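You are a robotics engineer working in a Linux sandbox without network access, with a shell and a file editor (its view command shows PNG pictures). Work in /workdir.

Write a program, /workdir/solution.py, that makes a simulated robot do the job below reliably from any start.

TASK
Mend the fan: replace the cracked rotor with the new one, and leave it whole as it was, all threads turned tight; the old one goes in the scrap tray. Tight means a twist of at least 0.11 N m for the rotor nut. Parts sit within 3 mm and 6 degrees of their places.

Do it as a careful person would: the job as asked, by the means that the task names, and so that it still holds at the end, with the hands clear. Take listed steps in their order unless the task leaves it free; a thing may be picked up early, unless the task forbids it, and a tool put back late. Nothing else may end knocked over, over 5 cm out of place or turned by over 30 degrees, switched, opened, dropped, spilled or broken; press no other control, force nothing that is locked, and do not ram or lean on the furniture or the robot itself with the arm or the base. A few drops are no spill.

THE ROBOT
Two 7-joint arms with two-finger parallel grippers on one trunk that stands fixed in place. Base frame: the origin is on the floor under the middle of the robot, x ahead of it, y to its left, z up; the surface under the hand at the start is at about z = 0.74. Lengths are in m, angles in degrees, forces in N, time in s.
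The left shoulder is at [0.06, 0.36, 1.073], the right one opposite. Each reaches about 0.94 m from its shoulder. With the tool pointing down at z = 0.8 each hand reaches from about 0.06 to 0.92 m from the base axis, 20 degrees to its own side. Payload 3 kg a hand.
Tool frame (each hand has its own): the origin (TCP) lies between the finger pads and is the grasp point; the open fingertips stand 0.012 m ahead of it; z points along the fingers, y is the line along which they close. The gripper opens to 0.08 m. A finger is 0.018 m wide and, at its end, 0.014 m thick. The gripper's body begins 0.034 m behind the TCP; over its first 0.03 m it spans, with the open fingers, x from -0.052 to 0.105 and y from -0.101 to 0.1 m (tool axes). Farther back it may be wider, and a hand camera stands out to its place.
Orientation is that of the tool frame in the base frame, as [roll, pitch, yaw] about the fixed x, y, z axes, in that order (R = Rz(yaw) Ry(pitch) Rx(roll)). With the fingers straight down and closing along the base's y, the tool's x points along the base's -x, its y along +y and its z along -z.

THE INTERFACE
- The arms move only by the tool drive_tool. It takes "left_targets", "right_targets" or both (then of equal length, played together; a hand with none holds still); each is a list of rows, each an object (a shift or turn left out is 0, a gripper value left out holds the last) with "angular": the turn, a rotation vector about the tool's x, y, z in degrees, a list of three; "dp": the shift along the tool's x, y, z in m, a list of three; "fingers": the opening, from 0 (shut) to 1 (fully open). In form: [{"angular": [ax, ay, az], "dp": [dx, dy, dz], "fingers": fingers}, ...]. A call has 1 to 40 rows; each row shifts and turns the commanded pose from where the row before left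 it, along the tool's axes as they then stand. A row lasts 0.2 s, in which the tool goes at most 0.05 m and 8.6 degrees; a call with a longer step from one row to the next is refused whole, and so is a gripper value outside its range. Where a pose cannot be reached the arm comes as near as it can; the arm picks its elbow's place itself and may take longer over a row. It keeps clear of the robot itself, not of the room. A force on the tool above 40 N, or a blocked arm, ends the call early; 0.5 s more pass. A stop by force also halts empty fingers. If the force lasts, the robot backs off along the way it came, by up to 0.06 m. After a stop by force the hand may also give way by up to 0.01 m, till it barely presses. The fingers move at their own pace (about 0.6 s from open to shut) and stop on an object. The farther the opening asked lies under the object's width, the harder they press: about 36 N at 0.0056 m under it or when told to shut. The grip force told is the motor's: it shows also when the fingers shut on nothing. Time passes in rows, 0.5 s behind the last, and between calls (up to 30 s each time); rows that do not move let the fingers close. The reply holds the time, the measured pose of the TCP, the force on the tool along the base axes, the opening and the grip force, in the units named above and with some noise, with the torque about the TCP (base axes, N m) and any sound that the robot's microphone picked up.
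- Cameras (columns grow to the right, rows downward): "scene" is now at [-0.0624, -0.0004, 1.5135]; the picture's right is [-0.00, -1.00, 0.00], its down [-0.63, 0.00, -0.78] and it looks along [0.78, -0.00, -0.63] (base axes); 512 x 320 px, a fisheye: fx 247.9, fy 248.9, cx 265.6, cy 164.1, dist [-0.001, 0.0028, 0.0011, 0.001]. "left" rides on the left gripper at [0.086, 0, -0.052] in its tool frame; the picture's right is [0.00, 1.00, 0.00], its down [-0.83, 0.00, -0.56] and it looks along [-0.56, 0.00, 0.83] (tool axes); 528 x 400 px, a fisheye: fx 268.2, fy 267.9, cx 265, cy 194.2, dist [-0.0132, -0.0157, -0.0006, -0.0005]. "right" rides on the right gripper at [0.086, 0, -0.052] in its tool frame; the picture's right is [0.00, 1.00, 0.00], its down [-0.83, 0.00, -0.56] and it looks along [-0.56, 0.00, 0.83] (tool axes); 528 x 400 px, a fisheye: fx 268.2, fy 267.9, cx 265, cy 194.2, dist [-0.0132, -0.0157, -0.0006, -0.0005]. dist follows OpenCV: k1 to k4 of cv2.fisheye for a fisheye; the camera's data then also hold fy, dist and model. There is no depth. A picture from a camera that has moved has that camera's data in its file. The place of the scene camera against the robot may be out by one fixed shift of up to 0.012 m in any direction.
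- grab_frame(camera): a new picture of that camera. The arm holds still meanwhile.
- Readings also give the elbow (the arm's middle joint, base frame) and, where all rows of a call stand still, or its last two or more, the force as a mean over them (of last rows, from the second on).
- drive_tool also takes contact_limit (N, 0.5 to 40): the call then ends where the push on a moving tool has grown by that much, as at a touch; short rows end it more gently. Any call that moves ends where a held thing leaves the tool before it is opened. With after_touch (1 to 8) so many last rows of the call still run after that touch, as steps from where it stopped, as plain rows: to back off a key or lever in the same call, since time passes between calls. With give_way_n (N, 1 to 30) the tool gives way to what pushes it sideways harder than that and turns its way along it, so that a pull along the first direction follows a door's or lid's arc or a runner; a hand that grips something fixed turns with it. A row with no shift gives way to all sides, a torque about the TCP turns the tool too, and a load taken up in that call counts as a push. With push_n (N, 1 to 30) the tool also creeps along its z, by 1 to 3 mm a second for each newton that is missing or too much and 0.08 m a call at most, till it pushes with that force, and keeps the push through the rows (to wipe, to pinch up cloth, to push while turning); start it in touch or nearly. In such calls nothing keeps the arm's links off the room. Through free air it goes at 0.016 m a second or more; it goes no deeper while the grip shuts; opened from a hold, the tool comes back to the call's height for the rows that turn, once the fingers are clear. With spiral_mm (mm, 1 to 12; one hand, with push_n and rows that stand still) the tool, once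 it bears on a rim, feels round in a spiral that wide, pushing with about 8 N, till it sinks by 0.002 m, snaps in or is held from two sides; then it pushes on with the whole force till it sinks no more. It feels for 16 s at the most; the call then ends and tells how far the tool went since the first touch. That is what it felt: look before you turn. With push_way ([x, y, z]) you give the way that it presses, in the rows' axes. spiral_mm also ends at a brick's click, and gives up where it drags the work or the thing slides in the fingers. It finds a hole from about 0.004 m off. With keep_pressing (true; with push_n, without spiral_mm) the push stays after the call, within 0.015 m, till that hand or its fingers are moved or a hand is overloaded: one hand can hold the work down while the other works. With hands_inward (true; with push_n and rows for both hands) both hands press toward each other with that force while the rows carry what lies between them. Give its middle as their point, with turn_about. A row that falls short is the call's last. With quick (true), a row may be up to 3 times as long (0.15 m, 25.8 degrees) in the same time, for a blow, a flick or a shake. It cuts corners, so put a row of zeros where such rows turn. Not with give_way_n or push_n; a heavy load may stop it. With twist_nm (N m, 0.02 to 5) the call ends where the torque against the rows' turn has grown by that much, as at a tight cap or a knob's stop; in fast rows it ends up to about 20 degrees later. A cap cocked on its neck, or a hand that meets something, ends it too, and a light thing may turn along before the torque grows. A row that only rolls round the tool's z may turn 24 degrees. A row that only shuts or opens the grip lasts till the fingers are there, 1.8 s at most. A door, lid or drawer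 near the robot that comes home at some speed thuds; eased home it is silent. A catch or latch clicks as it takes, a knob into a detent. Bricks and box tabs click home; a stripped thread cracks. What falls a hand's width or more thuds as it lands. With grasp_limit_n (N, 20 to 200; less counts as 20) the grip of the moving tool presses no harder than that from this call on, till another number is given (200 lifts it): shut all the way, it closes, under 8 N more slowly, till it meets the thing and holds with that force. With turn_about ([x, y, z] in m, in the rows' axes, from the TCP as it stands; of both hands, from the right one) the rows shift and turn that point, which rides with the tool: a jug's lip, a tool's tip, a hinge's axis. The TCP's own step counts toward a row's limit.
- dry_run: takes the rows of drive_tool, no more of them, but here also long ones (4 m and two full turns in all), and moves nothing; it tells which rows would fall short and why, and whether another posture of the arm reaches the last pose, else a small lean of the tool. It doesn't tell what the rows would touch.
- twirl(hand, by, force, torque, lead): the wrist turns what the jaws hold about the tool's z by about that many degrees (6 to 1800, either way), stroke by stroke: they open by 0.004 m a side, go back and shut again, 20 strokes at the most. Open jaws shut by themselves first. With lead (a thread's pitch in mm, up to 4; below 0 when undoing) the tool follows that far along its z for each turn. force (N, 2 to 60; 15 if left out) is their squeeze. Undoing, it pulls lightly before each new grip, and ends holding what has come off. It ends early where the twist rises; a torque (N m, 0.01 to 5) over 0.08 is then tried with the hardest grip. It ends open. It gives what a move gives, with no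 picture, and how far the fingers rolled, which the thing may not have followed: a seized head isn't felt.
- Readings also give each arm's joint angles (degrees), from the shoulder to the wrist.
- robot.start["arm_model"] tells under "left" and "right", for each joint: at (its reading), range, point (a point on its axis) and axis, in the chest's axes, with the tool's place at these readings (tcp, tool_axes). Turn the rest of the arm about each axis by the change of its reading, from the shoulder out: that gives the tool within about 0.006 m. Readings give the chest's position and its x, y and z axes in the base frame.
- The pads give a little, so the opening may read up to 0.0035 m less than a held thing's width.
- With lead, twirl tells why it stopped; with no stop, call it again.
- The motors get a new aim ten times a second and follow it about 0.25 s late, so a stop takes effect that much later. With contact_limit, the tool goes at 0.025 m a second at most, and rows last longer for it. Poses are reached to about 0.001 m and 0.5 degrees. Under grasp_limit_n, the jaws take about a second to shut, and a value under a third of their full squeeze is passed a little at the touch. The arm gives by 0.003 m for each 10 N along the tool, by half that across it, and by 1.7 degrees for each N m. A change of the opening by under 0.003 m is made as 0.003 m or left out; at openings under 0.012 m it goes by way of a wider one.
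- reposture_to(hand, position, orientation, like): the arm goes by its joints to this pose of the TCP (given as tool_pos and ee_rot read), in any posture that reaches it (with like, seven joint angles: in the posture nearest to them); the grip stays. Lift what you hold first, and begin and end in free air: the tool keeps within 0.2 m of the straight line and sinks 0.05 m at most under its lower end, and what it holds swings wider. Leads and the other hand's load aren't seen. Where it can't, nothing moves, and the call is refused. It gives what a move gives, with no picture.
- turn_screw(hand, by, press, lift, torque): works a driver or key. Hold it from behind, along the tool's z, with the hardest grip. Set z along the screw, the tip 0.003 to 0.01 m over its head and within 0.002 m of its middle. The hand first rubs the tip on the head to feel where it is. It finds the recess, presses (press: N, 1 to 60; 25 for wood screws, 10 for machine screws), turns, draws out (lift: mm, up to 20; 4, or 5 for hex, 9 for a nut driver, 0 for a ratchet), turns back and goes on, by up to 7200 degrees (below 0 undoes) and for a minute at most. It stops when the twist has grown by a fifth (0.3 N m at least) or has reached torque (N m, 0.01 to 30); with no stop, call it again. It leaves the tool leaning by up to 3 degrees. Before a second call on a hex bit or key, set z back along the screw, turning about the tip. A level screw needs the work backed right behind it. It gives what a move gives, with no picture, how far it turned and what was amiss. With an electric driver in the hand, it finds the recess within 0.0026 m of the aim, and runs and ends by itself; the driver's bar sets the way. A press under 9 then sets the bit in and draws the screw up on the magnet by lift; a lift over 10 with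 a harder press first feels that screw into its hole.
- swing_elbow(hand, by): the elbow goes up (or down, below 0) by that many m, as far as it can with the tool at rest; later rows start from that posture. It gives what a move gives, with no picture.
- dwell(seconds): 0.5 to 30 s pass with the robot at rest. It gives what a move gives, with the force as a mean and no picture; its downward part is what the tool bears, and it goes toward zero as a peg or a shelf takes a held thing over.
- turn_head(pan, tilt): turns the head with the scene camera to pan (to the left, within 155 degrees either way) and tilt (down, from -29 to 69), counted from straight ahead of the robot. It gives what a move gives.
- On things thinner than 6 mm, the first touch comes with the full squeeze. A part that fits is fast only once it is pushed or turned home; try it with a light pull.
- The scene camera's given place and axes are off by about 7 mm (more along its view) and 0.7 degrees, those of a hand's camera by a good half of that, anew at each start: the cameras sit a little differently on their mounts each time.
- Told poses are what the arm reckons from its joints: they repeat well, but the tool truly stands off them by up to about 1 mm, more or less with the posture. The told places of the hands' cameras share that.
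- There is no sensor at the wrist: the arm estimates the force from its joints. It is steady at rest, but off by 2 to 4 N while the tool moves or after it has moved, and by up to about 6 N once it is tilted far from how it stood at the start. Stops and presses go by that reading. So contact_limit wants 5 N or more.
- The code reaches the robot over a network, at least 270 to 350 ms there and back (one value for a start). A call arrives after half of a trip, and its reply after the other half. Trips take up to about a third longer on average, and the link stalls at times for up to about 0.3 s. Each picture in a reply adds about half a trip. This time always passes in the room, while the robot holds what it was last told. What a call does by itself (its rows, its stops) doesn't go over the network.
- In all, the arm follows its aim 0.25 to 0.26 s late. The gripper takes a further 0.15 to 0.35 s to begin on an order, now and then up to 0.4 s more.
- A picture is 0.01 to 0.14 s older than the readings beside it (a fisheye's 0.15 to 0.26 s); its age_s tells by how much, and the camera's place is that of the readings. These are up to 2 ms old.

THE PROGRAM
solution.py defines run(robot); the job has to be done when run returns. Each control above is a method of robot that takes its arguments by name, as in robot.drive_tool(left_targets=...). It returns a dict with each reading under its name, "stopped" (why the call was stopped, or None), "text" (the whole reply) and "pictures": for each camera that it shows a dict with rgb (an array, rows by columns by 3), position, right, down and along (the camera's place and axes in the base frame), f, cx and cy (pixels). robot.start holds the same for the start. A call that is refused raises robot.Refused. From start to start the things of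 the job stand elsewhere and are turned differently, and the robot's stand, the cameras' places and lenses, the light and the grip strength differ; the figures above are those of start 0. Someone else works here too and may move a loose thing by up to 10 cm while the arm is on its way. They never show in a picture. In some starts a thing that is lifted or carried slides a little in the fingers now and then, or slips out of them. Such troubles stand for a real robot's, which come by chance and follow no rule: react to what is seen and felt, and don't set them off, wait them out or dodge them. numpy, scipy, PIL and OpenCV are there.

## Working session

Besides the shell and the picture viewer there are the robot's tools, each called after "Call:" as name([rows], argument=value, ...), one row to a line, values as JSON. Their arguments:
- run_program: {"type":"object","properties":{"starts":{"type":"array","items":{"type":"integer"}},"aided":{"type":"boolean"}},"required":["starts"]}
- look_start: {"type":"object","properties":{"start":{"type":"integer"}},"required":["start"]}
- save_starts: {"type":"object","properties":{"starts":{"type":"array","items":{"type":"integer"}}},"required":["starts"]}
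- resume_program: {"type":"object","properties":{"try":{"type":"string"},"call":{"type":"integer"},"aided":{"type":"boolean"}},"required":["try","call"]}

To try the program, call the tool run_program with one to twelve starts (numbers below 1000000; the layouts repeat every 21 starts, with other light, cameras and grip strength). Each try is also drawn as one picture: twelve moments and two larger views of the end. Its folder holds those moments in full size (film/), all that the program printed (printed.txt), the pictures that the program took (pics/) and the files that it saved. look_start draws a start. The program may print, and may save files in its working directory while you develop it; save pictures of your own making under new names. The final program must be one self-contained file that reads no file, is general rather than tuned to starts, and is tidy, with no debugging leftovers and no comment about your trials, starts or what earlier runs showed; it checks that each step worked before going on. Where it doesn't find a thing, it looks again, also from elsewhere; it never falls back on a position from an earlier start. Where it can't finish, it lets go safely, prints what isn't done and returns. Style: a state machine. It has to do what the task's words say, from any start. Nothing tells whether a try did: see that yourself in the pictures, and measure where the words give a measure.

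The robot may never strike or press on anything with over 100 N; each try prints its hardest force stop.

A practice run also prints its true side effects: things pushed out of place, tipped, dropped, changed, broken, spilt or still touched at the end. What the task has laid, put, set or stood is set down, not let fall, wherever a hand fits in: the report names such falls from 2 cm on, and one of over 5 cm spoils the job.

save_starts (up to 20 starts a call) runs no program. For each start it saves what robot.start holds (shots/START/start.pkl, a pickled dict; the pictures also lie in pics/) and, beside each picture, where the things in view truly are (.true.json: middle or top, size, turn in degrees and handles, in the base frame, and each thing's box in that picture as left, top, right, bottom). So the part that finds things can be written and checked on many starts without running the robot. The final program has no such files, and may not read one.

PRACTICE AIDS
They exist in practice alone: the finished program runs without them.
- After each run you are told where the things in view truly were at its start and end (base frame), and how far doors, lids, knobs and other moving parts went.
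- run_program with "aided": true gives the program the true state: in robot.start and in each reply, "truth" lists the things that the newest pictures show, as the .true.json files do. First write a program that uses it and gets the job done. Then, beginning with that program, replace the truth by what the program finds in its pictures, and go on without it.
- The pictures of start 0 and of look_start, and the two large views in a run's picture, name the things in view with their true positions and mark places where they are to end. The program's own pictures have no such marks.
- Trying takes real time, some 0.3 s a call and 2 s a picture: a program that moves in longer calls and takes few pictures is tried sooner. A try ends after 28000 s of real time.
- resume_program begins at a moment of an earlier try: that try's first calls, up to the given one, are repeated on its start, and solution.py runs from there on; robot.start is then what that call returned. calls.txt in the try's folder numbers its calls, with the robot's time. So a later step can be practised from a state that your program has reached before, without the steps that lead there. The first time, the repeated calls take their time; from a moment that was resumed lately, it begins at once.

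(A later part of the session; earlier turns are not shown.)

Call:
run_program(starts=[150,154,155,157,163,164,165,166,167,168,169,170])

```text
start 150: the program ran to its end; ended at 1557 s after 487 calls; force stops 0; side effects: none; picture: runs/041_start150/film.png
truly, at the start (base frame, m): new rotor middle [0.755, -0.103, 0.754], turned 121.0 degrees; front fan guard middle [0.699, 0.1, 0.901], turned -90.0 degrees; rotor nut middle [0.71, 0.1, 0.891], turned -90.0 degrees; guard clip middle [0.611, 0.1, 0.89], turned -90.0 degrees; guard clip middle [0.76, 0.014, 0.89], turned -90.0 degrees; guard clip middle [0.76, 0.186, 0.89], turned -90.0 degrees; cracked rotor middle [0.71, 0.093, 0.866], turned -90.0 degrees; scrap tray top [0.805, -0.3, 0.744], turned -90.0 degrees; little desk fan middle [0.699, 0.1, 0.816], turned -90.0 degrees; scrap tray middle [0.805, -0.3, 0.752], turned -90.0 degrees
truly, at the end (base frame, m): new rotor middle [0.716, 0.101, 0.866], turned 28.0 degrees; front fan guard middle [0.715, 0.087, 0.901], turned 28.0 degrees; rotor nut middle [0.709, 0.098, 0.891], turned -179.0 degrees; guard clip middle [0.61, 0.101, 0.89], turned -112.0 degrees; guard clip middle [0.756, 0.011, 0.89], turned -75.0 degrees; guard clip middle [0.761, 0.183, 0.89], turned 42.0 degrees; cracked rotor middle [0.801, -0.308, 0.758], turned -104.0 degrees; scrap tray top [0.805, -0.3, 0.744], turned -90.0 degrees; scrap tray middle [0.805, -0.3, 0.752], turned -90.0 degrees
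While trying to bring the new rotor within reach: the new rotor is no longer where it was.
While trying to put the guard back: the guard slipped out of the fingers.
While trying to put the guard back: the guard slipped out of the fingers.
While trying to put the guard back: the guard slipped out of the fingers.
The fan is mended and the cracked rotor is in the tray.

start 154: the program ran to its end; ended at 1175 s after 361 calls; force stops 0; side effects: none; picture: runs/041_start154/film.png
truly, at the start (base frame, m): new rotor middle [0.817, -0.01, 0.754], turned -73.0 degrees; front fan guard middle [0.699, 0.2, 0.901], turned -90.0 degrees; rotor nut middle [0.71, 0.2, 0.891], turned -90.0 degrees; guard clip middle [0.611, 0.2, 0.89], turned -90.0 degrees; guard clip middle [0.76, 0.114, 0.89], turned -90.0 degrees; guard clip middle [0.76, 0.286, 0.89], turned -90.0 degrees; cracked rotor middle [0.71, 0.193, 0.866], turned -90.0 degrees; scrap tray top [0.805, -0.2, 0.744], turned -90.0 degrees; little desk fan middle [0.699, 0.2, 0.816], turned -90.0 degrees
truly, at the end (base frame, m): new rotor middle [0.709, 0.194, 0.866], turned -91.0 degrees; front fan guard middle [0.698, 0.201, 0.901], turned -92.0 degrees; rotor nut middle [0.709, 0.201, 0.891], turned -173.0 degrees; guard clip middle [0.61, 0.204, 0.89], turned -69.0 degrees; guard clip middle [0.756, 0.114, 0.89], turned -89.0 degrees; guard clip middle [0.761, 0.285, 0.89], turned 36.0 degrees; cracked rotor middle [0.798, -0.204, 0.758], turned -165.0 degrees; scrap tray top [0.805, -0.2, 0.744], turned -90.0 degrees; little desk fan middle [0.698, 0.201, 0.816], turned -92.0 degrees
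The fan is mended and the cracked rotor is in the tray.

start 155: the program ran to its end; ended at 1194 s after 369 calls; force stops 0; side effects: none; picture: runs/041_start155/film.png
truly, at the start (base frame, m): new rotor middle [0.843, -0.075, 0.754], turned -93.0 degrees; front fan guard middle [0.699, 0.15, 0.901], turned -90.0 degrees; rotor nut middle [0.71, 0.15, 0.891], turned -90.0 degrees; guard clip middle [0.611, 0.15, 0.89], turned -90.0 degrees; guard clip middle [0.76, 0.064, 0.89], turned -90.0 degrees; guard clip middle [0.76, 0.236, 0.89], turned -90.0 degrees; cracked rotor middle [0.71, 0.143, 0.866], turned -90.0 degrees; scrap tray top [0.805, -0.25, 0.744], turned -90.0 degrees; scrap tray middle [0.805, -0.25, 0.752], turned -90.0 degrees
truly, at the end (base frame, m): new rotor middle [0.709, 0.145, 0.866], turned -92.0 degrees; front fan guard middle [0.697, 0.153, 0.901], turned -93.0 degrees; rotor nut middle [0.709, 0.152, 0.891], turned 172.0 degrees; guard clip middle [0.61, 0.156, 0.89], turned -88.0 degrees; guard clip middle [0.755, 0.064, 0.89], turned -74.0 degrees; guard clip middle [0.762, 0.235, 0.89], turned 74.0 degrees; cracked rotor middle [0.802, -0.258, 0.758], turned -105.0 degrees; scrap tray top [0.805, -0.25, 0.744], turned -90.0 degrees; little desk fan middle [0.699, 0.152, 0.816], turned -92.0 degrees
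The fan is mended and the cracked rotor is in the tray.

start 157: the program ran to its end; ended at 1252 s after 394 calls; force stops 0; side effects: none; picture: runs/041_start157/film.png
truly, at the start (base frame, m): new rotor middle [0.831, -0.064, 0.754], turned 172.0 degrees; front fan guard middle [0.699, 0.15, 0.901], turned -90.0 degrees; rotor nut middle [0.71, 0.15, 0.891], turned -90.0 degrees; guard clip middle [0.611, 0.15, 0.89], turned -90.0 degrees; guard clip middle [0.76, 0.064, 0.89], turned -90.0 degrees; guard clip middle [0.76, 0.236, 0.89], turned -90.0 degrees; cracked rotor middle [0.71, 0.143, 0.866], turned -90.0 degrees; scrap tray top [0.805, -0.25, 0.744], turned -90.0 degrees; scrap tray middle [0.805, -0.25, 0.752], turned -90.0 degrees
truly, at the end (base frame, m): new rotor middle [0.702, 0.157, 0.866], turned 145.0 degrees; front fan guard middle [0.696, 0.154, 0.901], turned -96.0 degrees; rotor nut middle [0.708, 0.153, 0.891], turned 166.0 degrees; guard clip middle [0.609, 0.163, 0.89], turned -92.0 degrees; guard clip middle [0.748, 0.063, 0.89], turned -76.0 degrees; guard clip middle [0.765, 0.233, 0.89], turned 51.0 degrees; cracked rotor middle [0.803, -0.259, 0.758], turned -104.0 degrees; scrap tray top [0.805, -0.25, 0.744], turned -90.0 degrees; little desk fan middle [0.697, 0.154, 0.816], turned -96.0 degrees
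While trying to put the guard back: the guard slipped out of the fingers.
The fan is mended and the cracked rotor is in the tray.

start 163: the program ran to its end; ended at 1166 s after 356 calls; force stops 0; side effects: none; picture: runs/041_start163/film.png
truly, at the start (base frame, m): new rotor middle [0.684, -0.057, 0.754], turned -40.0 degrees; front fan guard middle [0.699, 0.15, 0.901], turned -90.0 degrees; rotor nut middle [0.71, 0.15, 0.891], turned -90.0 degrees; guard clip middle [0.611, 0.15, 0.89], turned -90.0 degrees; guard clip middle [0.76, 0.064, 0.89], turned -90.0 degrees; guard clip middle [0.76, 0.236, 0.89], turned -90.0 degrees; cracked rotor middle [0.71, 0.143, 0.866], turned -90.0 degrees; scrap tray top [0.805, -0.25, 0.744], turned -90.0 degrees; scrap tray middle [0.805, -0.25, 0.752], turned -90.0 degrees; little desk fan middle [0.699, 0.15, 0.816], turned -90.0 degrees
truly, at the end (base frame, m): new rotor middle [0.71, 0.143, 0.866], turned -91.0 degrees; front fan guard middle [0.698, 0.15, 0.901], turned -92.0 degrees; rotor nut middle [0.709, 0.15, 0.891], turned 166.0 degrees; guard clip middle [0.61, 0.153, 0.89], turned -86.0 degrees; guard clip middle [0.756, 0.063, 0.89], turned -74.0 degrees; guard clip middle [0.761, 0.235, 0.89], turned 81.0 degrees; cracked rotor middle [0.802, -0.259, 0.758], turned -106.0 degrees; scrap tray top [0.805, -0.25, 0.744], turned -90.0 degrees; little desk fan middle [0.699, 0.151, 0.816], turned -92.0 degrees
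While trying to press the clips home: the clip is no longer where it was.
The fan is mended and the cracked rotor is in the tray.

start 164: the program ran to its end; ended at 1334 s after 410 calls; force stops 0; side effects: none; picture: runs/041_start164/film.png
truly, at the start (base frame, m): new rotor middle [0.716, -0.057, 0.754], turned -177.0 degrees; front fan guard middle [0.699, 0.15, 0.901], turned -90.0 degrees; rotor nut middle [0.71, 0.15, 0.891], turned -90.0 degrees; guard clip middle [0.611, 0.15, 0.89], turned -90.0 degrees; guard clip middle [0.76, 0.064, 0.89], turned -90.0 degrees; guard clip middle [0.76, 0.236, 0.89], turned -90.0 degrees; cracked rotor middle [0.71, 0.143, 0.866], turned -90.0 degrees; scrap tray top [0.805, -0.25, 0.744], turned -90.0 degrees; little desk fan middle [0.699, 0.15, 0.816], turned -90.0 degrees; fan leaflet middle [0.933, 0.206, 0.873], turned -96.0 degrees
truly, at the end (base frame, m): new rotor middle [0.711, 0.144, 0.866], turned -90.0 degrees; front fan guard middle [0.699, 0.151, 0.901], turned -90.0 degrees; rotor nut middle [0.71, 0.151, 0.891], turned 170.0 degrees; guard clip middle [0.611, 0.151, 0.89], turned -84.0 degrees; guard clip middle [0.76, 0.066, 0.89], turned -71.0 degrees; guard clip middle [0.759, 0.237, 0.89], turned -107.0 degrees; cracked rotor middle [0.802, -0.26, 0.758], turned -105.0 degrees; scrap tray top [0.805, -0.25, 0.744], turned -90.0 degrees; little desk fan middle [0.7, 0.151, 0.816], turned -90.0 degrees
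While trying to put the guard back: the guard did not come to its seat.
The fan is mended and the cracked rotor is in the tray.

start 165: the program ran to its end; ended at 1174 s after 361 calls; force stops 0; side effects: none; picture: runs/041_start165/film.png
truly, at the start (base frame, m): new rotor middle [0.816, -0.042, 0.754], turned 13.0 degrees; front fan guard middle [0.699, 0.15, 0.901], turned -90.0 degrees; rotor nut middle [0.71, 0.15, 0.891], turned -90.0 degrees; guard clip middle [0.611, 0.15, 0.89], turned -90.0 degrees; guard clip middle [0.76, 0.064, 0.89], turned -90.0 degrees; guard clip middle [0.76, 0.236, 0.89], turned -90.0 degrees; cracked rotor middle [0.71, 0.143, 0.866], turned -90.0 degrees; scrap tray top [0.805, -0.25, 0.744], turned -90.0 degrees; little desk fan middle [0.699, 0.15, 0.816], turned -90.0 degrees; scrap tray middle [0.805, -0.25, 0.752], turned -90.0 degrees
truly, at the end (base frame, m): new rotor middle [0.709, 0.14, 0.866], turned -89.0 degrees; front fan guard middle [0.697, 0.148, 0.901], turned -89.0 degrees; rotor nut middle [0.709, 0.148, 0.891], turned 160.0 degrees; guard clip middle [0.61, 0.146, 0.89], turned -77.0 degrees; guard clip middle [0.76, 0.063, 0.89], turned -72.0 degrees; guard clip middle [0.756, 0.235, 0.89], turned 78.0 degrees; cracked rotor middle [0.802, -0.259, 0.758], turned -104.0 degrees; scrap tray top [0.805, -0.25, 0.744], turned -90.0 degrees; little desk fan middle [0.698, 0.148, 0.816], turned -89.0 degrees
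The fan is mended and the cracked rotor is in the tray.

start 166: the program ran to its end; ended at 1117 s after 337 calls; force stops 0; side effects: none; picture: runs/041_start166/film.png
truly, at the start (base frame, m): new rotor middle [0.645, -0.037, 0.754], turned -91.0 degrees; front fan guard middle [0.699, 0.15, 0.901], turned -90.0 degrees; rotor nut middle [0.71, 0.15, 0.891], turned -90.0 degrees; guard clip middle [0.611, 0.15, 0.89], turned -90.0 degrees; guard clip middle [0.76, 0.064, 0.89], turned -90.0 degrees; guard clip middle [0.76, 0.236, 0.89], turned -90.0 degrees; cracked rotor middle [0.71, 0.143, 0.866], turned -90.0 degrees; scrap tray top [0.805, -0.25, 0.744], turned -90.0 degrees; little desk fan middle [0.699, 0.15, 0.816], turned -90.0 degrees
truly, at the end (base frame, m): new rotor middle [0.71, 0.142, 0.866], turned -91.0 degrees; front fan guard middle [0.699, 0.15, 0.901], turned -90.0 degrees; rotor nut middle [0.71, 0.149, 0.891], turned 168.0 degrees; guard clip middle [0.611, 0.15, 0.89], turned -83.0 degrees; guard clip middle [0.759, 0.064, 0.89], turned -72.0 degrees; guard clip middle [0.759, 0.235, 0.89], turned 73.0 degrees; cracked rotor middle [0.798, -0.26, 0.758], turned -105.0 degrees; scrap tray top [0.805, -0.25, 0.744], turned -90.0 degrees; little desk fan middle [0.699, 0.149, 0.816], turned -90.0 degrees
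The fan is mended and the cracked rotor is in the tray.

start 167: the program ran to its end; ended at 1183 s after 360 calls; force stops 0; side effects: none; picture: runs/041_start167/film.png
truly, at the start (base frame, m): new rotor middle [0.78, -0.007, 0.754], turned -71.0 degrees; front fan guard middle [0.699, 0.2, 0.901], turned -90.0 degrees; rotor nut middle [0.71, 0.2, 0.891], turned -90.0 degrees; guard clip middle [0.611, 0.2, 0.89], turned -90.0 degrees; guard clip middle [0.76, 0.114, 0.89], turned -90.0 degrees; guard clip middle [0.76, 0.286, 0.89], turned -90.0 degrees; cracked rotor middle [0.71, 0.193, 0.866], turned -90.0 degrees; scrap tray top [0.805, -0.2, 0.744], turned -90.0 degrees; little desk fan middle [0.699, 0.2, 0.816], turned -90.0 degrees
truly, at the end (base frame, m): new rotor middle [0.707, 0.191, 0.866], turned -93.0 degrees; front fan guard middle [0.696, 0.199, 0.901], turned -93.0 degrees; rotor nut middle [0.707, 0.198, 0.891], turned -178.0 degrees; guard clip middle [0.608, 0.204, 0.89], turned -72.0 degrees; guard clip middle [0.752, 0.11, 0.89], turned -70.0 degrees; guard clip middle [0.762, 0.281, 0.89], turned 59.0 degrees; cracked rotor middle [0.798, -0.203, 0.758], turned -164.0 degrees; scrap tray top [0.805, -0.2, 0.744], turned -90.0 degrees; little desk fan middle [0.697, 0.199, 0.816], turned -93.0 degrees
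The fan is mended and the cracked rotor is in the tray.

start 168: the program ran to its end; ended at 953 s after 306 calls; force stops 0; side effects: none; picture: runs/041_start168/film.png
truly, at the start (base frame, m): new rotor middle [0.751, -0.03, 0.754], turned 89.0 degrees; front fan guard middle [0.699, 0.15, 0.901], turned -90.0 degrees; rotor nut middle [0.71, 0.15, 0.891], turned -90.0 degrees; guard clip middle [0.611, 0.15, 0.89], turned -90.0 degrees; guard clip middle [0.76, 0.064, 0.89], turned -90.0 degrees; guard clip middle [0.76, 0.236, 0.89], turned -90.0 degrees; cracked rotor middle [0.71, 0.143, 0.866], turned -90.0 degrees; scrap tray top [0.805, -0.25, 0.744], turned -90.0 degrees; little desk fan middle [0.699, 0.15, 0.816], turned -90.0 degrees; scrap tray middle [0.805, -0.25, 0.752], turned -90.0 degrees
truly, at the end (base frame, m): new rotor middle [0.605, -0.065, 0.754], turned 45.0 degrees; front fan guard middle [0.635, 0.437, 0.763], turned -15.0 degrees; rotor nut middle [0.71, 0.151, 0.891], turned -89.0 degrees; guard clip middle [0.885, 0.209, 0.748], turned -118.0 degrees; guard clip middle [0.758, 0.589, 0.749], turned -16.0 degrees; cracked rotor middle [0.71, 0.144, 0.866], turned -90.0 degrees; scrap tray top [0.805, -0.25, 0.744], turned -90.0 degrees; little desk fan middle [0.7, 0.151, 0.816], turned -89.0 degrees
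While trying to pull the clips off: the clip slipped out of the fingers.
While trying to pull the clips off: the clip slipped out of the fingers.
While trying to pull the clips off: the clip slipped out of the fingers.
While trying to pull the clips off: the clip is out of reach.
While trying to pull the clips off: the clip is out of reach.
While trying to pull the clips off: the clip is out of reach.
While trying to pull the clips off: the clip is out of reach.
While trying to pull the clips off: the clip is out of reach.
Not done: pull the clips off; lift the guard off; take the nut off; take the cracked rotor off; put the new rotor on; turn the nut on tight; put the guard back; press the clips home; lay the cracked rotor in the scrap tray.

start 169: the program ran to its end; ended at 1214 s after 361 calls; force stops 0; side effects: none; picture: runs/041_start169/film.png
truly, at the start (base frame, m): new rotor middle [0.775, -0.111, 0.754], turned 13.0 degrees; front fan guard middle [0.749, 0.1, 0.901], turned -90.0 degrees; rotor nut middle [0.76, 0.1, 0.891], turned -90.0 degrees; guard clip middle [0.661, 0.1, 0.89], turned -90.0 degrees; guard clip middle [0.81, 0.014, 0.89], turned -90.0 degrees; guard clip middle [0.81, 0.186, 0.89], turned -90.0 degrees; cracked rotor middle [0.76, 0.093, 0.866], turned -90.0 degrees; scrap tray top [0.855, -0.3, 0.744], turned -90.0 degrees; little desk fan middle [0.749, 0.1, 0.816], turned -90.0 degrees; scrap tray middle [0.855, -0.3, 0.752], turned -90.0 degrees
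truly, at the end (base frame, m): new rotor middle [0.766, 0.105, 0.866], turned 28.0 degrees; front fan guard middle [0.748, 0.102, 0.901], turned -93.0 degrees; rotor nut middle [0.76, 0.101, 0.891], turned -44.0 degrees; guard clip middle [0.661, 0.106, 0.89], turned 107.0 degrees; guard clip middle [0.805, 0.013, 0.89], turned 113.0 degrees; guard clip middle [0.813, 0.185, 0.89], turned -78.0 degrees; cracked rotor middle [0.85, -0.306, 0.758], turned -120.0 degrees; scrap tray top [0.855, -0.3, 0.744], turned -90.0 degrees
The fan is mended and the cracked rotor is in the tray.

start 170: the program ran to its end; ended at 1209 s after 368 calls; force stops 0; side effects: none; picture: runs/041_start170/film.png
truly, at the start (base frame, m): new rotor middle [0.755, -0.098, 0.754], turned 177.0 degrees; front fan guard middle [0.699, 0.1, 0.901], turned -90.0 degrees; rotor nut middle [0.71, 0.1, 0.891], turned -90.0 degrees; guard clip middle [0.611, 0.1, 0.89], turned -90.0 degrees; guard clip middle [0.76, 0.014, 0.89], turned -90.0 degrees; guard clip middle [0.76, 0.186, 0.89], turned -90.0 degrees; cracked rotor middle [0.71, 0.093, 0.866], turned -90.0 degrees; scrap tray top [0.805, -0.3, 0.744], turned -90.0 degrees; little desk fan middle [0.699, 0.1, 0.816], turned -90.0 degrees
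truly, at the end (base frame, m): new rotor middle [0.701, 0.104, 0.866], turned 149.0 degrees; front fan guard middle [0.696, 0.099, 0.901], turned -92.0 degrees; rotor nut middle [0.708, 0.1, 0.891], turned 168.0 degrees; guard clip middle [0.609, 0.104, 0.89], turned -116.0 degrees; guard clip middle [0.753, 0.012, 0.89], turned -75.0 degrees; guard clip middle [0.761, 0.183, 0.89], turned -78.0 degrees; cracked rotor middle [0.802, -0.307, 0.758], turned -120.0 degrees; scrap tray top [0.805, -0.3, 0.744], turned -90.0 degrees; scrap tray middle [0.805, -0.3, 0.752], turned -90.0 degrees
While trying to bring the new rotor within reach: the new rotor is no longer where it was.
The fan is mended and the cracked rotor is in the tray.
```

```bash
cd /workdir; cat tools/cl.sh; cat tools/pic.py; bash tools/cl.sh 041/168 1 306 | cut -c1-170 | awk 'NR>40' | head -280
```

```text
awk -v a=$2 -v b=$3 '$1>=a&&$1<=b{printf "%s:%d:%s ", $1,$2,substr($4,1,2)}' runs/${1/\//_start}/calls.txt; echo
# pic.py cols scale run:call ...  -> view/a.png
import sys,cv2,numpy as np,glob,re
def path(spec):
    run,call=spec.split(':'); d=glob.glob(f'/workdir/runs/{run.replace("/","_start")}')[0]
    n=sum(1 for l in open(d+'/calls.txt') if 'grab_frame' in l and int(l.split()[0])<=int(call))
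    fs=sorted(f for f in glob.glob(d+'/pics/*.png') if '/000_' not in f)
    tot=sum(1 for l in open(d+'/calls.txt') if 'grab_frame' in l)
    return fs[n-1-(tot-len(fs))]
if __name__=='__main__':
    cols,S=int(sys.argv[1]),float(sys.argv[2]); ims=[]
    for s in sys.argv[3:]:
        f=path(s); print(s,f); im=cv2.resize(cv2.imread(f),(int(528*S),int(400*S))); cv2.putText(im,s,(2,14),0,0.5,(0,255,255)); ims.append(im)
    ims+=[np.zeros_like(ims[0])]*(-len(ims)%cols)
    cv2.imwrite('/workdir/view/a.png',np.vstack([np.hstack(ims[i:i+cols]) for i in range(0,len(ims),cols)]))
```

View /workdir/runs/041_start168/film.png

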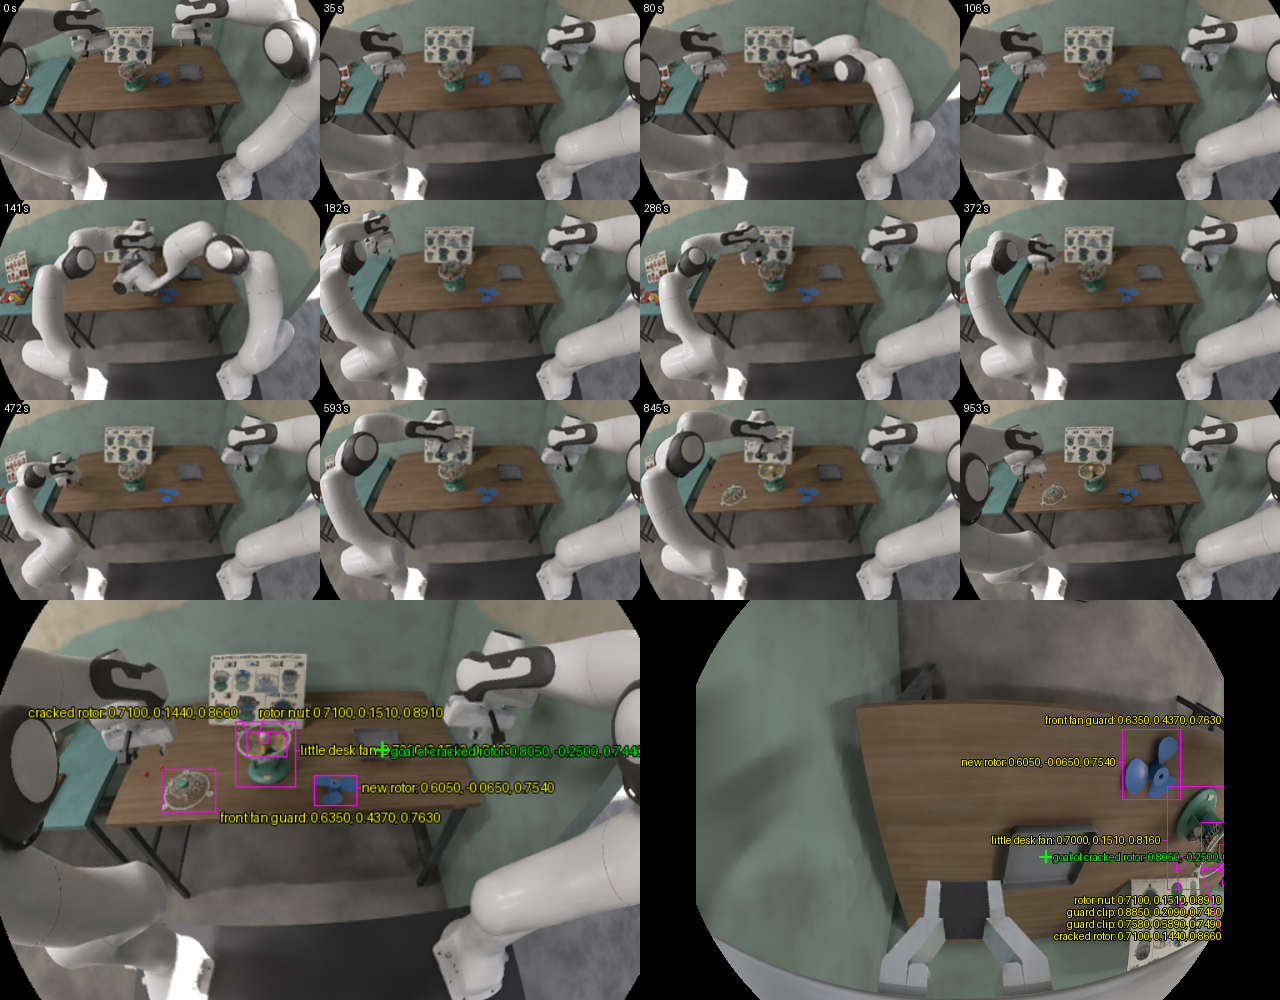

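```bash
cd /workdir; cat tools/fake.py; cat src/d_reach.py; cat src/b_shapes.py
```

```text
# flow/planning smoke test with perfect senses: fake.py start...
import sys,json,pickle,time,traceback; sys.path.insert(0,'/workdir')
import solution as S
from solution import *
class R:
    class Refused(Exception): pass
    def __init__(s,n):
        s.start=pickle.load(open(f'/workdir/shots/{n}/start.pkl','rb')); s.n=0; s.rows=0
        s.P={k:Pose(s.start[k+'_tool_pos'],Rotation.from_euler('xyz',s.start[k+'_ee_rot'],degrees=True).as_matrix()) for k in SIGN}; s.o={k:0.08 for k in SIGN}
    def rep(s):
        d={'text':'snap'}
        for k,P in s.P.items():
            d.update({k+'_tool_pos':P.p,k+'_ee_rot':Rotation.from_matrix(P.R).as_euler('xyz',degrees=True),k+'_force':[0,0,0],k+'_moment':[0,0,.5*any(f.name=='move' for f in traceback.extract_stack()[-5:])],k+'_opening':s.o[k],k+'_grasp_force':0,k+'_joint angles':[0]*6+[float(Posture(k,P.p,P.R).roll)]})
        return d
    def drive_tool(s,**kw):
        s.n+=1
        for k in SIGN:
            bad=0
            for r in kw.get(k+'_targets',[]):
                s.rows+=1
                assert np.linalg.norm(r.get('dp',0))<=0.05 and np.linalg.norm(r.get('angular',0))<=8.6,r
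                s.P[k]=s.P[k]@Pose(r.get('dp',[0,0,0]),rotation(r.get('angular',[0,0,0])))
                if 'fingers' in r: assert 0<=r['fingers']<=1; s.o[k]=r['fingers']*0.08
                p=Posture(k,s.P[k].p,s.P[k].R)
                ex=max((p.span-0.711)*1000,(20-p.bend)/2,(p.twist-115)/3,abs(p.roll+45)-160)
                if ex>0 and (not bad or ex>bad[0]): bad=(round(float(ex),1),s.P[k].p.round(3),*[round(float(x),3) for x in (p.span,p.bend,p.twist,p.roll)])
            if bad and (s.__dict__.setdefault('m',[]).append(0) or len(s.m)<6): print('   unreachable',k,bad,[f.name for f in traceback.extract_stack()[-7:-2]])
        return s.rep()
    def dry_run(s,**k): print("dry",len(k["right_targets"]),end=" "); return {'text':''}
    def dwell(s,**k): return s.rep()
    def twirl(s,by,**k):
        s.o['left']=0.029 if by<0 else 0.037
        return {**s.rep(),'stopped':'come off' if by<0 else 'twist'}
def spot(s,view,t,r,z=None):
    if t.pose is None: t.pose=upright(TRUE[t.name],TABLE)
    return True
def grasp(s,arm,part,w=None): arm.robot.o[arm.side]=arm.opening=w or part.kind.width
def sink(s,z,beyond=0,limit=6,step=0): s.move(s.aim.at(z)); return 0
_sd=Bench.set_down
def sd(s,arm,tool,tilt=0):
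    p=arm.load; _sd(s,arm,tool,tilt); print('  ',arm.side[0],p.name,(p.pose.p-s.fan_home.pose.p)[:2].round(2),'tilt %d tool %s z %s'%(tilt,tool.p.round(2),tool.R[:,2].round(2)) if tool.R[2,2]>-0.8 else '',end=';')
Bench.spot=spot; Bench.grasp=grasp; Arm.sink=sink; Bench.set_down=sd
Arm.look=lambda s:None; Bench.note_bare_table=lambda s,v:None; Arm.check_hold=lambda a,v=0:a.mind_load()
Arm.bear_down=lambda s,t,f,stride:s.move(t)
S.fit=lambda v,sh,p,sl,m=None,reaches=0:(p,1,m)
S.find_mount=lambda v,k,p:(p,1,Pose())
FANS={**dict.fromkeys((0,8,10,16,17,18,19),(0.71,0.15)),1:(0.76,0.10),6:(0.76,0.10),**dict.fromkeys((2,3,9,12),(0.71,0.10)),4:(0.71,0.25),**dict.fromkeys((5,7,14,20),(0.71,0.20)),11:(0.76,0.15),13:(0.76,0.25),15:(0.76,0.20)}
def make(n):
    global TRUE
    T={t['name']:t['centre'] for c in ('scene','right','left') for t in json.load(open(f'/workdir/shots/{n}/pics/000_{c}.true.json'))['things'] if 'centre' in t}
    f=np.array([*FANS[int(n)%21],0.8]); TRUE={'fan':f,'scrap tray':f+(0.095,-0.4,0),'new rotor':T['new rotor']}
    r=R(n); j=Job(r); d=j.cells-TRUE['fan']
    j.bare=(d[...,0]>-0.205)&(d[...,0]<0.49)&(d[...,1]<0.62)&(d[...,1]>-0.72)&~((d[...,0]>0.15)&(abs(d[...,1])<0.24))
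    return r,j
if __name__=='__main__':
  for n in sys.argv[1:]:
    r,j=make(n); t=time.time(); print(n,TRUE['fan'][:2].round(2),TRUE['new rotor']); j.run(); print('   calls',r.n,'rows',r.rows,'cpu %.0f'%(time.time()-t))
# ---------------------------------------------------------------- reach and clearance

SHOULDER = {'left': np.array([0.06, 0.36, 1.073]), 'right': np.array([0.06, -0.36, 1.073])}
SIGN = {'left': 1, 'right': -1}
FINGERS_DOWN = np.diag([-1.0, 1.0, -1.0])
REST = {side: Pose([0.5, 0.42 * sign, 1.04], FINGERS_DOWN) for side, sign in SIGN.items()}
FULL_SPAN = 0.709
CRUISE = TABLE + 0.24
DESCENT = 0.01  # the most that a hand goes down in one row, so that a stop by force comes in time
WITHIN_BOTH = np.array([0.6, 0.12, TABLE])

# Balls (x, y, z, radius) in the tool frame that cover the gripper, its camera and the wrist; the fingers come last.
HAND = np.array([(0, y, z, 0.027) for y in np.linspace(-0.08, 0.08, 7) for z in (-0.056, -0.085)]
                + [(x, y, -0.122, 0.025) for x in (-0.015, 0.015) for y in (-0.07, 0.07)]
                + [(0.093, 0, -0.063, 0.021), (0.06, 0, -0.08, 0.015), (-0.032, 0, -0.062, 0.028)]
                + [(0, 0, z, 0.048) for z in (-0.13, -0.17, -0.21, -0.25)]
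                + [(0, y, -0.025, 0.018) for y in (-0.022, 0.022)])


def attitude(yaw=0.0, lean=0.0, roll=0.0):
    """Fingers down with the camera on the robot's side, then rolled, leaned forward and turned to a bearing."""
    return spin(yaw) @ rotation([0, -lean, 0]) @ spin(roll) @ FINGERS_DOWN


def outward(side, point):
    return bearing(point - SHOULDER[side])


def tip_depth(R):
    """How far the lowest corner of the fingertips lies under the TCP."""
    return np.abs(R[..., 2, :]) @ [0.009, 0.014, 0.012]


def dot(a, b):
    return (a * b).sum(axis=-1, keepdims=True)


class Posture:
    """How an arm stands, elbow up, for one tool pose or for arrays of them."""

    def __init__(self, side, p, R):
        self.side, self.p, self.R = side, p, R
        z = R[..., 2]
        flange = p - 0.207 * z
        self.forearm = unit(SHOULDER[side] - flange)
        for _ in range(3):
            offset = unit(self.forearm - dot(self.forearm, z) * z)
            self.wrist = flange + 0.088 * offset
            span = np.linalg.norm(SHOULDER[side] - self.wrist, axis=-1, keepdims=True)
            line = (SHOULDER[side] - self.wrist) / span
            rise = np.arccos(np.minimum(1, (span ** 2 + 0.3928 ** 2 - 0.3266 ** 2) / (2 * span * 0.3928))) + 0.211
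            self.forearm = line * np.cos(rise) + unit(UP - line[..., 2:] * line) * np.sin(rise)
        self.span = span[..., 0]
        self.bend = np.degrees(np.arccos(np.clip(-dot(self.forearm, z), -1, 1)))[..., 0]
        self.hinge = unit(np.cross(self.forearm, z))
        self.twist = np.degrees(np.arccos(np.clip(dot(self.hinge, unit(np.cross(UP, self.forearm))), -1, 1)))[..., 0]
        roll = np.degrees(np.arctan2(dot(offset, R[..., 1]), dot(offset, R[..., 0])))[..., 0] * SIGN[side]
        self.roll = wrap(roll + 45) - 45

    def reachable(self, barely=False):
        span, roll = (FULL_SPAN + 0.002, 160) if barely else (FULL_SPAN, 158)
        return (self.span < span) & (self.bend > 20) & (self.twist < 115) & (np.abs(self.roll + 45) < roll)

    def rolls_from(self, other):
        """Whether the wrist gets here from another posture, the short way round, within its range."""
        return np.abs(other.roll + wrap(self.roll - other.roll) + 45) < 163

    def balls(self, forearm_radius=0.056):
        """Balls that cover the forearm and the hand; the fingers come last."""
        arm = [self.wrist + self.forearm * d for d in np.arange(0, 0.3, 0.05)]
        arm += [self.wrist + self.forearm * d + self.hinge * SIGN[self.side] * 0.075 for d in np.arange(0, 0.16, 0.05)]
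        centres = np.concatenate([np.stack(arm, -2), self.p[..., None, :] + HAND[:, :3] @ self.R.swapaxes(-1, -2)], -2)
        radii = np.broadcast_to(np.append([forearm_radius] * len(arm), HAND[:, 3]), centres.shape[:-1])
        return np.concatenate([centres, radii[..., None]], -1)


def postures(side, poses):
    return Posture(side, np.array([pose.p for pose in poses]), np.array([pose.R for pose in poses]))


def gap(many, one):
    """The least room between each set of balls in `many` and the set `one`."""
    room = (cdist(many[..., :3].reshape(-1, 3), one[:, :3]) - one[:, 3]).min(axis=1)
    return (room.reshape(many.shape[:-1]) - many[..., 3]).min(axis=-1)


def clearance(balls, columns):
    """The least room between each set of balls and the table with columns (x, y, radius, top) on it."""
    x, y, z, radius = np.moveaxis(balls, -1, 0)
    room = [np.hypot(np.maximum(np.hypot(x - cx, y - cy) - r, 0), np.maximum(z - top, 0)) for cx, cy, r, top in columns]
    return (np.min([z - TABLE, *room], axis=0) - radius).min(axis=-1)


def route(side, start, targets, step=0.04, swing=8.0, roll=None):
    """Tool poses, a row apart, through the targets; the wrist goes the way round that its range allows."""
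    poses = []
    roll = Posture(side, start.p, start.R).roll if roll is None else roll
    for target in targets:
        axis = np.cross(start.R[:, 2], target.R[:, 2])
        tilt = unit(axis) * math.degrees(math.atan2(np.linalg.norm(axis), start.R[:, 2] @ target.R[:, 2]))
        twist = bearing(((rotation(tilt) @ start.R).T @ target.R)[:, 0])
        end_roll = Posture(side, target.p, target.R).roll
        if -205 < end_roll < 115:
            wanted = (roll - end_roll) * SIGN[side]
            twist = wanted + wrap(twist - wanted)
        shift = target.p - start.p
        needed = max(1, np.linalg.norm(shift) / step, -shift[2] / DESCENT, math.hypot(*tilt, twist) / swing)
        count = math.ceil(needed - 0.01)
        poses += [Pose(start.p + shift * t, rotation(tilt * t) @ start.R @ spin(twist * t))
                  for t in np.arange(1, count + 1) / count]
        start, roll = target, end_roll
    return poses


def steadying_holds(centre, columns):
    """Ways for the shut right hand to bear down on the guard: the spots, from its centre, and the postures."""
    spots = np.vstack([UP * 0.184, ring(0.042, 0.171, 18), ring(0.065, 0.169, 18)])
    turns = np.array([attitude(outward('right', centre) + yaw, lean, roll) for yaw in range(-60, 61, 12)
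                      for lean in (30, 40, 50, 60, 70, 78) for roll in range(-180, 180, 20)])
    spots, turns = np.repeat(spots, len(turns), axis=0), np.tile(turns, (len(spots), 1, 1))
    tips = centre + spots + UP * (tip_depth(turns) + 0.012 * turns[:, 2, 2])[:, None]
    hold = Posture('right', tips - 0.012 * turns[..., 2], turns)
    balls = hold.balls()
    good = (hold.reachable() & (hold.bend > 30) & (np.abs(hold.roll + 45) < 140)
            & (clearance(balls[:, :-2], columns) > 0.008) & (clearance(balls, columns) > -0.003))
    return spots[good], Posture('right', hold.p[good], turns[good])


def unlike(holds, merit, count=8):
    """The holds with the most merit, leaving out those turned much like a better one."""
    merit = merit.copy()
    for _ in range(count):
        best = merit.argmax()
        if merit[best] > 0:
            yield Pose(holds.p[best], holds.R[best])
            merit[(holds.R * holds.R[best]).sum(axis=(1, 2)) > 2.7] = 0


def plan_pulls(centre, clip, columns):
    """Grips on a clip, each with holds for the right hand; those that pull hardest without tipping the fan first."""
    spots, holds = steadying_holds(centre, columns)
    balls = holds.balls()
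    press, weight, footing = 30, 14, 0.134
    pulls = np.arange(0, 40, 0.25)
    moments = np.linalg.norm(press * spots[:, None, :2] - pulls[:, None] * (clip - centre)[:2], axis=2)
    strongest = np.minimum(0.25 * (moments < footing * (weight + press - pulls)).sum(axis=1), 29)
    plans = {}
    for skew, flip, lean in itertools.product((0, -16, 16), (0, 180), (0, -5, 5, -10, 10, -14, 14, -18, 18)):
        R = attitude(bearing(clip - centre) + skew + flip, lean)
        grip = Posture('left', clip + UP * (0.002 + tip_depth(R)), R)
        if grip.reachable() and len(spots) and clearance(grip.balls()[:-2], columns) > 0.004:
            room = gap(balls, grip.balls())
            strain = 0.04 * (abs(lean) + abs(skew)) + 0.3 * np.maximum(holds.twist - 105, 0)
            merit = (strongest + 120 * np.minimum(room, 0.03) - strain) * (room > 0.015)
            if merit.max() > plans.get((skew, flip), [0])[0]:
                plans[skew, flip] = merit.max(), Pose(grip.p, R), unlike(holds, merit)
    return [plan[1:] for plan in sorted(plans.values(), key=lambda plan: -plan[0])]


def plan_approach(grip, hover, columns):
    """Stations by which the right hand gets from its rest to a pose beside the left hand with the most room."""
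    left = Posture('left', grip.p, grip.R).balls()

    def room(stations, start=REST['right']):
        way = postures('right', route('right', start, stations, step=0.015))
        balls = way.balls()
        free = np.minimum(gap(balls, left), 0.01 + clearance(balls[:, :-2], columns))
        tips = clearance(np.column_stack([way.p, np.full(len(way.p), 0.016)])[:, None], columns)
        return -np.sum(np.exp(-np.minimum(free, 0.015 + tips) / 0.008)) - 0.1 * np.sum(~way.reachable())

    direct = route('right', REST['right'], [hover])
    turns = [direct[round((len(direct) - 1) * share)].R for share in (0.6, 0.8, 1)]
    nears = [hover + polar(0.05, a, z) for a in range(-220, 0, 20) for z in (0.0, 0.015, 0.035)]
    ways = [[Pose(near.p + polar(r, a, 0.02), R), near, hover]
            for near in sorted(nears, key=lambda near: room([hover], near))[-4:]
            for r in (0.08, 0.15) for a in (-180, -155, -130, -100, -70) for R in turns]
    return max(ways, key=room)


# ---------------------------------------------------------------- the parts

def ring(radius, z, count=36):
    return np.array([polar(radius, a, z) for a in np.linspace(0, 360, count, endpoint=False)])


def lathe(*profile, count=36):
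    """Points of a round body with the given (radius, height) profile."""
    return np.vstack([ring(radius, z, count) for radius, z in profile])


def square(half, z, corner=0.0):
    """Points round a square with rounded corners."""
    side = [(half, y, z) for y in np.linspace(corner - half, half - corner, 7)]
    side.append(polar((half - corner) * 2 ** 0.5 + corner, 45, z))
    return np.vstack([np.array(side) @ spin(a).T for a in (0, 90, 180, 270)])


def threefold(points):
    return [np.asarray(points) @ spin(a).T for a in (0, 120, 240)]


@dataclass(eq=False)
class Kind:
    """What is known of a kind of thing, in a frame at the middle of its underside."""
    shape: list           # convex pieces (tint, points); a piece with no tint only hides grey ones
    marks: list           # (tint, level points, weight): where that tint is, or is not, seen from above
    bulk: list            # columns (x, y, radius, top) that a hand keeps clear of
    period: float = 0.0   # the turn after which it looks the same; 0 if round
    grip: float = 0.0     # the height of the TCP in an upright grip
    width: float = 0.0    # the opening that holds it
    ears: tuple = ()      # (point, width) of the lugs or blades by which it can be turned over

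    @property
    def hull(self):
        return np.vstack([points for _, points in self.shape])

    @property
    def height(self):
        return self.hull[:, 2].max()

    @property
    def radius(self):
        return max(math.hypot(x, y) + radius for x, y, radius, _ in self.bulk)

    @property
    def small(self):
        return self.radius < 0.02

    def topples(self, tilt):
        """Whether it is a small part that would fall on its side if let go at this tilt."""
        return self.small and bearing((self.height, 2 * self.radius)) - 10 < tilt < 90

    def columns(self, pose):
        return [(*pose((x, y, 0))[:2], radius, pose.p[2] + top) for x, y, radius, top in self.bulk]


ROTOR_SEAT, GUARD_SEAT, NUT_SEAT, CLIP_SEAT, SHAFT_TOP, STUD_TOP = 0.112, 0.137, 0.140, 0.141, 0.151, 0.155
TRAY_FLOOR = TABLE + 0.004
THREAD_PITCH_MM, TIGHT = 1.25, 0.11
STUDS = [polar(0.0988, a) for a in (180, 60, -60)]
FINGER = [(0.0135, -0.001, 0.015), (-0.012, -0.001, 0.017), (-0.034, 0.008, 0.036)]
BLADE = np.array([(16.5, -10, 3.6), (35.4, -27.7, 2.4), (47, -33.7, 3), (59.2, -31, 4.7), (69.3, -16.1, 7.3),
                  (71.1, 0, 9.7), (69.3, 16.1, 12), (59.2, 31, 14.5), (47, 33.7, 16), (35.4, 27.7, 16.3),
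                  (17.3, 10.2, 15.1)]) / 1000


def rim(low, high):
    """The grey ring, with its three lugs, where the guard meets the fan."""
    return ([('grey', lathe((0.088, low), (0.088, high), count=120))]
            + [('grey', lathe((0.0119, low + 0.0005), (0.0119, high)) + stud) for stud in STUDS])


def lug_marks(z):
    return [('grey', np.vstack([ring(0.008, z, 6) + stud for stud in STUDS]), 0.5), ('grey', ring(0.102, z, 18), -0.5)]


def lug_bulk(top):
    return [(stud[0], stud[1], 0.012, top) for stud in STUDS]


def dome(z):
    return [('green', lathe((0.0209, z + 0.0332), (0.0209, z + 0.045), (0.019, z + 0.047))),
            (None, lathe((0.08, z + 0.006), (0.081, z + 0.024), (0.068, z + 0.032)))]


def dome_bulk(z):
    return [(0, 0, 0.088, z + 0.004), (0, 0, 0.082, z + 0.032), (0, 0, 0.05, z + 0.035), (0, 0, 0.021, z + 0.047)]


def knob_marks(z):
    return [('green', ring(0.012, z + 0.043, 8), 0.6), ('green', ring(0.04, z + 0.043, 12), -0.6)]


def rotor(tint):
    blades = np.vstack(threefold([polar(r, a, 0.01) for r in (0.032, 0.048, 0.063) for a in (-26, -13, 0, 13, 26)]))
    gaps = threefold([polar(r, a, 0.01) for r in (0.045, 0.065) for a in (48, 60, 72)])
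    around = np.vstack([ring(0.08, 0.01, 18), *gaps])
    return Kind([(tint, points) for points in [lathe((0.019, 0), (0.019, 0.028)), *threefold(BLADE)]],
                [(tint, blades, 1), (tint, around, -1)], [(0, 0, 0.072, 0.016), (0, 0, 0.019, 0.028)],
                period=120, grip=0.029, width=0.037,
                ears=tuple((point, 0.0655) for point in threefold((0.048, 0, 0.0095))))


OLD_ROTOR, NEW_ROTOR = rotor('ochre'), rotor('blue')
CLIP = Kind([('red', lathe((0.0079, 0), (0.0079, 0.016), (0.0063, 0.0177)))],
            [('red', ring(0.004, 0.009, 6), 1), ('red', ring(0.022, 0.009, 12), -1)],
            [(0, 0, 0.008, 0.018)], grip=0.02, width=0.015)
NUT = Kind([('cream', lathe((0.0152, 0), (0.0152, 0.0156), (0.012, 0.0192), (0.006, 0.022)))],
           [('cream', ring(0.009, 0.014, 8), 1), ('cream', ring(0.03, 0.014, 12), -1)],
           [(0, 0, 0.015, 0.022)], grip=0.0155, width=0.029)
SHAFT = Kind([], [], [(0, 0, 0.005, SHAFT_TOP - ROTOR_SEAT)], grip=0.029, width=0.008)
GUARD = Kind(rim(0, 0.004) + dome(0), knob_marks(0) + lug_marks(0.004),
             dome_bulk(0) + lug_bulk(0.004), period=120, grip=0.0485, width=0.041,
             ears=tuple((stud * 1.04 + UP * 0.002, 0.023) for stud in STUDS))
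TRAY = Kind([('grey', np.vstack([square(0.083, 0, 0.011), square(0.083, 0.025, 0.011)]))],
            [('grey', square(0.072, 0.012), 1), ('grey', square(0.1, 0.012), -1)], [(0, 0, 0.112, 0.025)], period=90)
OPEN_FAN = Kind(rim(0.131, GUARD_SEAT),
                [('grey', ring(0.085, 0.136), 0.7), ('grey', ring(0.094, 0.136), -0.5), *lug_marks(0.136)],
                [(0, 0, 0.088, 0.09), (0, 0, 0.005, SHAFT_TOP), *lug_bulk(0.152),
                 *[(x, y, 0.004, top) for x, y, top in ring(0.085, GUARD_SEAT)]], period=120)
SHUT_FAN = Kind(rim(0.131, CLIP_SEAT) + dome(GUARD_SEAT),
                [*knob_marks(GUARD_SEAT), *lug_marks(CLIP_SEAT), ('red', np.array(STUDS) + UP * 0.15, 0.6)],
                dome_bulk(GUARD_SEAT) + lug_bulk(0.16), period=120)
```

```bash
cd /workdir; bash tools/cl.sh 041/168 1 306; ls runs/041_start168/pics | wc -l
```

```text
1:0:gr 2:0:gr 3:4:dr 4:7:dr 5:8:gr 6:12:dr 7:12:gr 8:16:dr 9:17:gr 10:21:dr 11:21:gr 12:25:dr 13:26:gr 14:35:dr 15:39:dr 16:39:gr 17:41:dr 18:41:gr 19:46:dr 20:46:gr 21:50:dr 22:50:gr 23:54:dr 24:55:gr 25:59:dr 26:59:gr 27:67:dr 28:67:gr 29:74:dr 30:74:gr 31:76:dr 32:77:dr 33:78:dr 34:79:dr 35:81:dr 36:83:dr 37:83:gr 38:85:dr 39:93:dr 40:93:gr 41:95:dr 42:98:dr 43:100:dr 44:101:dr 45:105:dr 46:109:dr 47:109:gr 48:115:dr 49:118:dr 50:119:dr 51:120:dr 52:125:dr 53:127:dr 54:130:dr 55:132:dr 56:134:dr 57:135:dr 58:138:dr 59:141:dr 60:146:dr 61:155:dr 62:164:dr 63:165:dr 64:167:dw 65:172:dr 66:172:gr 67:177:dr 68:177:gr 69:182:dr 70:182:gr 71:186:dr 72:186:gr 73:190:dr 74:191:gr 75:202:dr 76:206:dr 77:207:gr 78:216:dr 79:216:gr 80:225:dr 81:225:gr 82:234:dr 83:234:gr 84:242:dr 85:243:gr 86:253:dr 87:256:dr 88:257:dr 89:259:dr 90:264:dr 91:266:dr 92:269:dr 93:271:dr 94:273:dr 95:274:dr 96:278:dr 97:280:dr 98:286:dr 99:290:dr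 100:292:dw 101:297:dr 102:298:gr 103:302:dr 104:303:gr 105:307:dr 106:307:gr 107:311:dr 108:312:gr 109:316:dr 110:316:gr 111:328:dr 112:332:dr 113:333:gr 114:342:dr 115:342:gr 116:351:dr 117:351:gr 118:360:dr 119:360:gr 120:371:dr 121:374:dr 122:379:dr 123:380:dr 124:384:dr 125:384:gr 126:395:dr 127:395:gr 128:397:dr 129:400:dr 130:402:dr 131:403:dr 132:408:dr 133:408:gr 134:414:dr 135:414:gr 136:418:dr 137:418:gr 138:423:dr 139:423:gr 140:427:dr 141:427:gr 142:440:dr 143:443:dr 144:444:gr 145:453:dr 146:453:gr 147:462:dr 148:463:gr 149:471:dr 150:471:gr 151:483:dr 152:486:dr 153:491:dr 154:492:dr 155:496:dr 156:496:gr 157:505:dr 158:506:gr 159:508:dr 160:511:dr 161:513:dr 162:514:dr 163:521:dr 164:522:gr 165:527:dr 166:527:gr 167:531:dr 168:532:gr 169:536:dr 170:536:gr 171:540:dr 172:540:gr 173:553:dr 174:557:dr 175:557:gr 176:566:dr 177:566:gr 178:575:dr 179:575:gr 180:584:dr 181:584:gr 182:593:dr 183:593:gr 184:600:dr 185:603:dr 186:604:dr 187:605:dr 188:611:dr 189:613:dr 190:615:dr 191:617:dr 192:619:dr 193:621:dr 194:624:dr 195:626:dr 196:632:dr 197:639:dr 198:640:dw 199:643:dr 200:643:gr 201:648:dr 202:648:gr 203:652:dr 204:653:gr 205:657:dr 206:657:gr 207:661:dr 208:662:gr 209:671:dr 210:671:gr 211:674:dr 212:674:gr 213:678:dr 214:678:gr 215:681:dr 216:681:gr 217:690:dr 218:691:gr 219:694:dr 220:694:gr 221:696:dr 222:698:dr 223:699:dr 224:701:dr 225:702:gr 226:705:dr 227:714:dr 228:718:dr 229:718:gr 230:721:dr 231:723:dr 232:725:dr 233:726:dr 234:739:dr 235:739:gr 236:744:dr 237:744:gr 238:748:dr 239:748:gr 240:752:dr 241:753:gr 242:757:dr 243:757:gr 244:767:dr 245:767:gr 246:770:dr 247:771:gr 248:774:dr 249:774:gr 250:777:dr 251:777:gr 252:792:dr 253:792:gr 254:797:dr 255:797:gr 256:801:dr 257:801:gr 258:805:dr 259:806:gr 260:810:dr 261:810:gr 262:820:dr 263:820:gr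 264:823:dr 265:824:gr 266:827:dr 267:827:gr 268:830:dr 269:830:gr 270:845:dr 271:845:gr 272:849:dr 273:850:gr 274:854:dr 275:854:gr 276:858:dr 277:859:gr 278:863:dr 279:863:gr 280:873:dr 281:873:gr 282:876:dr 283:877:gr 284:880:dr 285:880:gr 286:883:dr 287:883:gr 288:898:dr 289:899:gr 290:903:dr 291:903:gr 292:908:dr 293:908:gr 294:912:dr 295:912:gr 296:916:dr 297:917:gr 298:927:dr 299:927:gr 300:930:dr 301:930:gr 302:933:dr 303:934:gr 304:937:dr 305:937:gr 306:952:dr 
224
```

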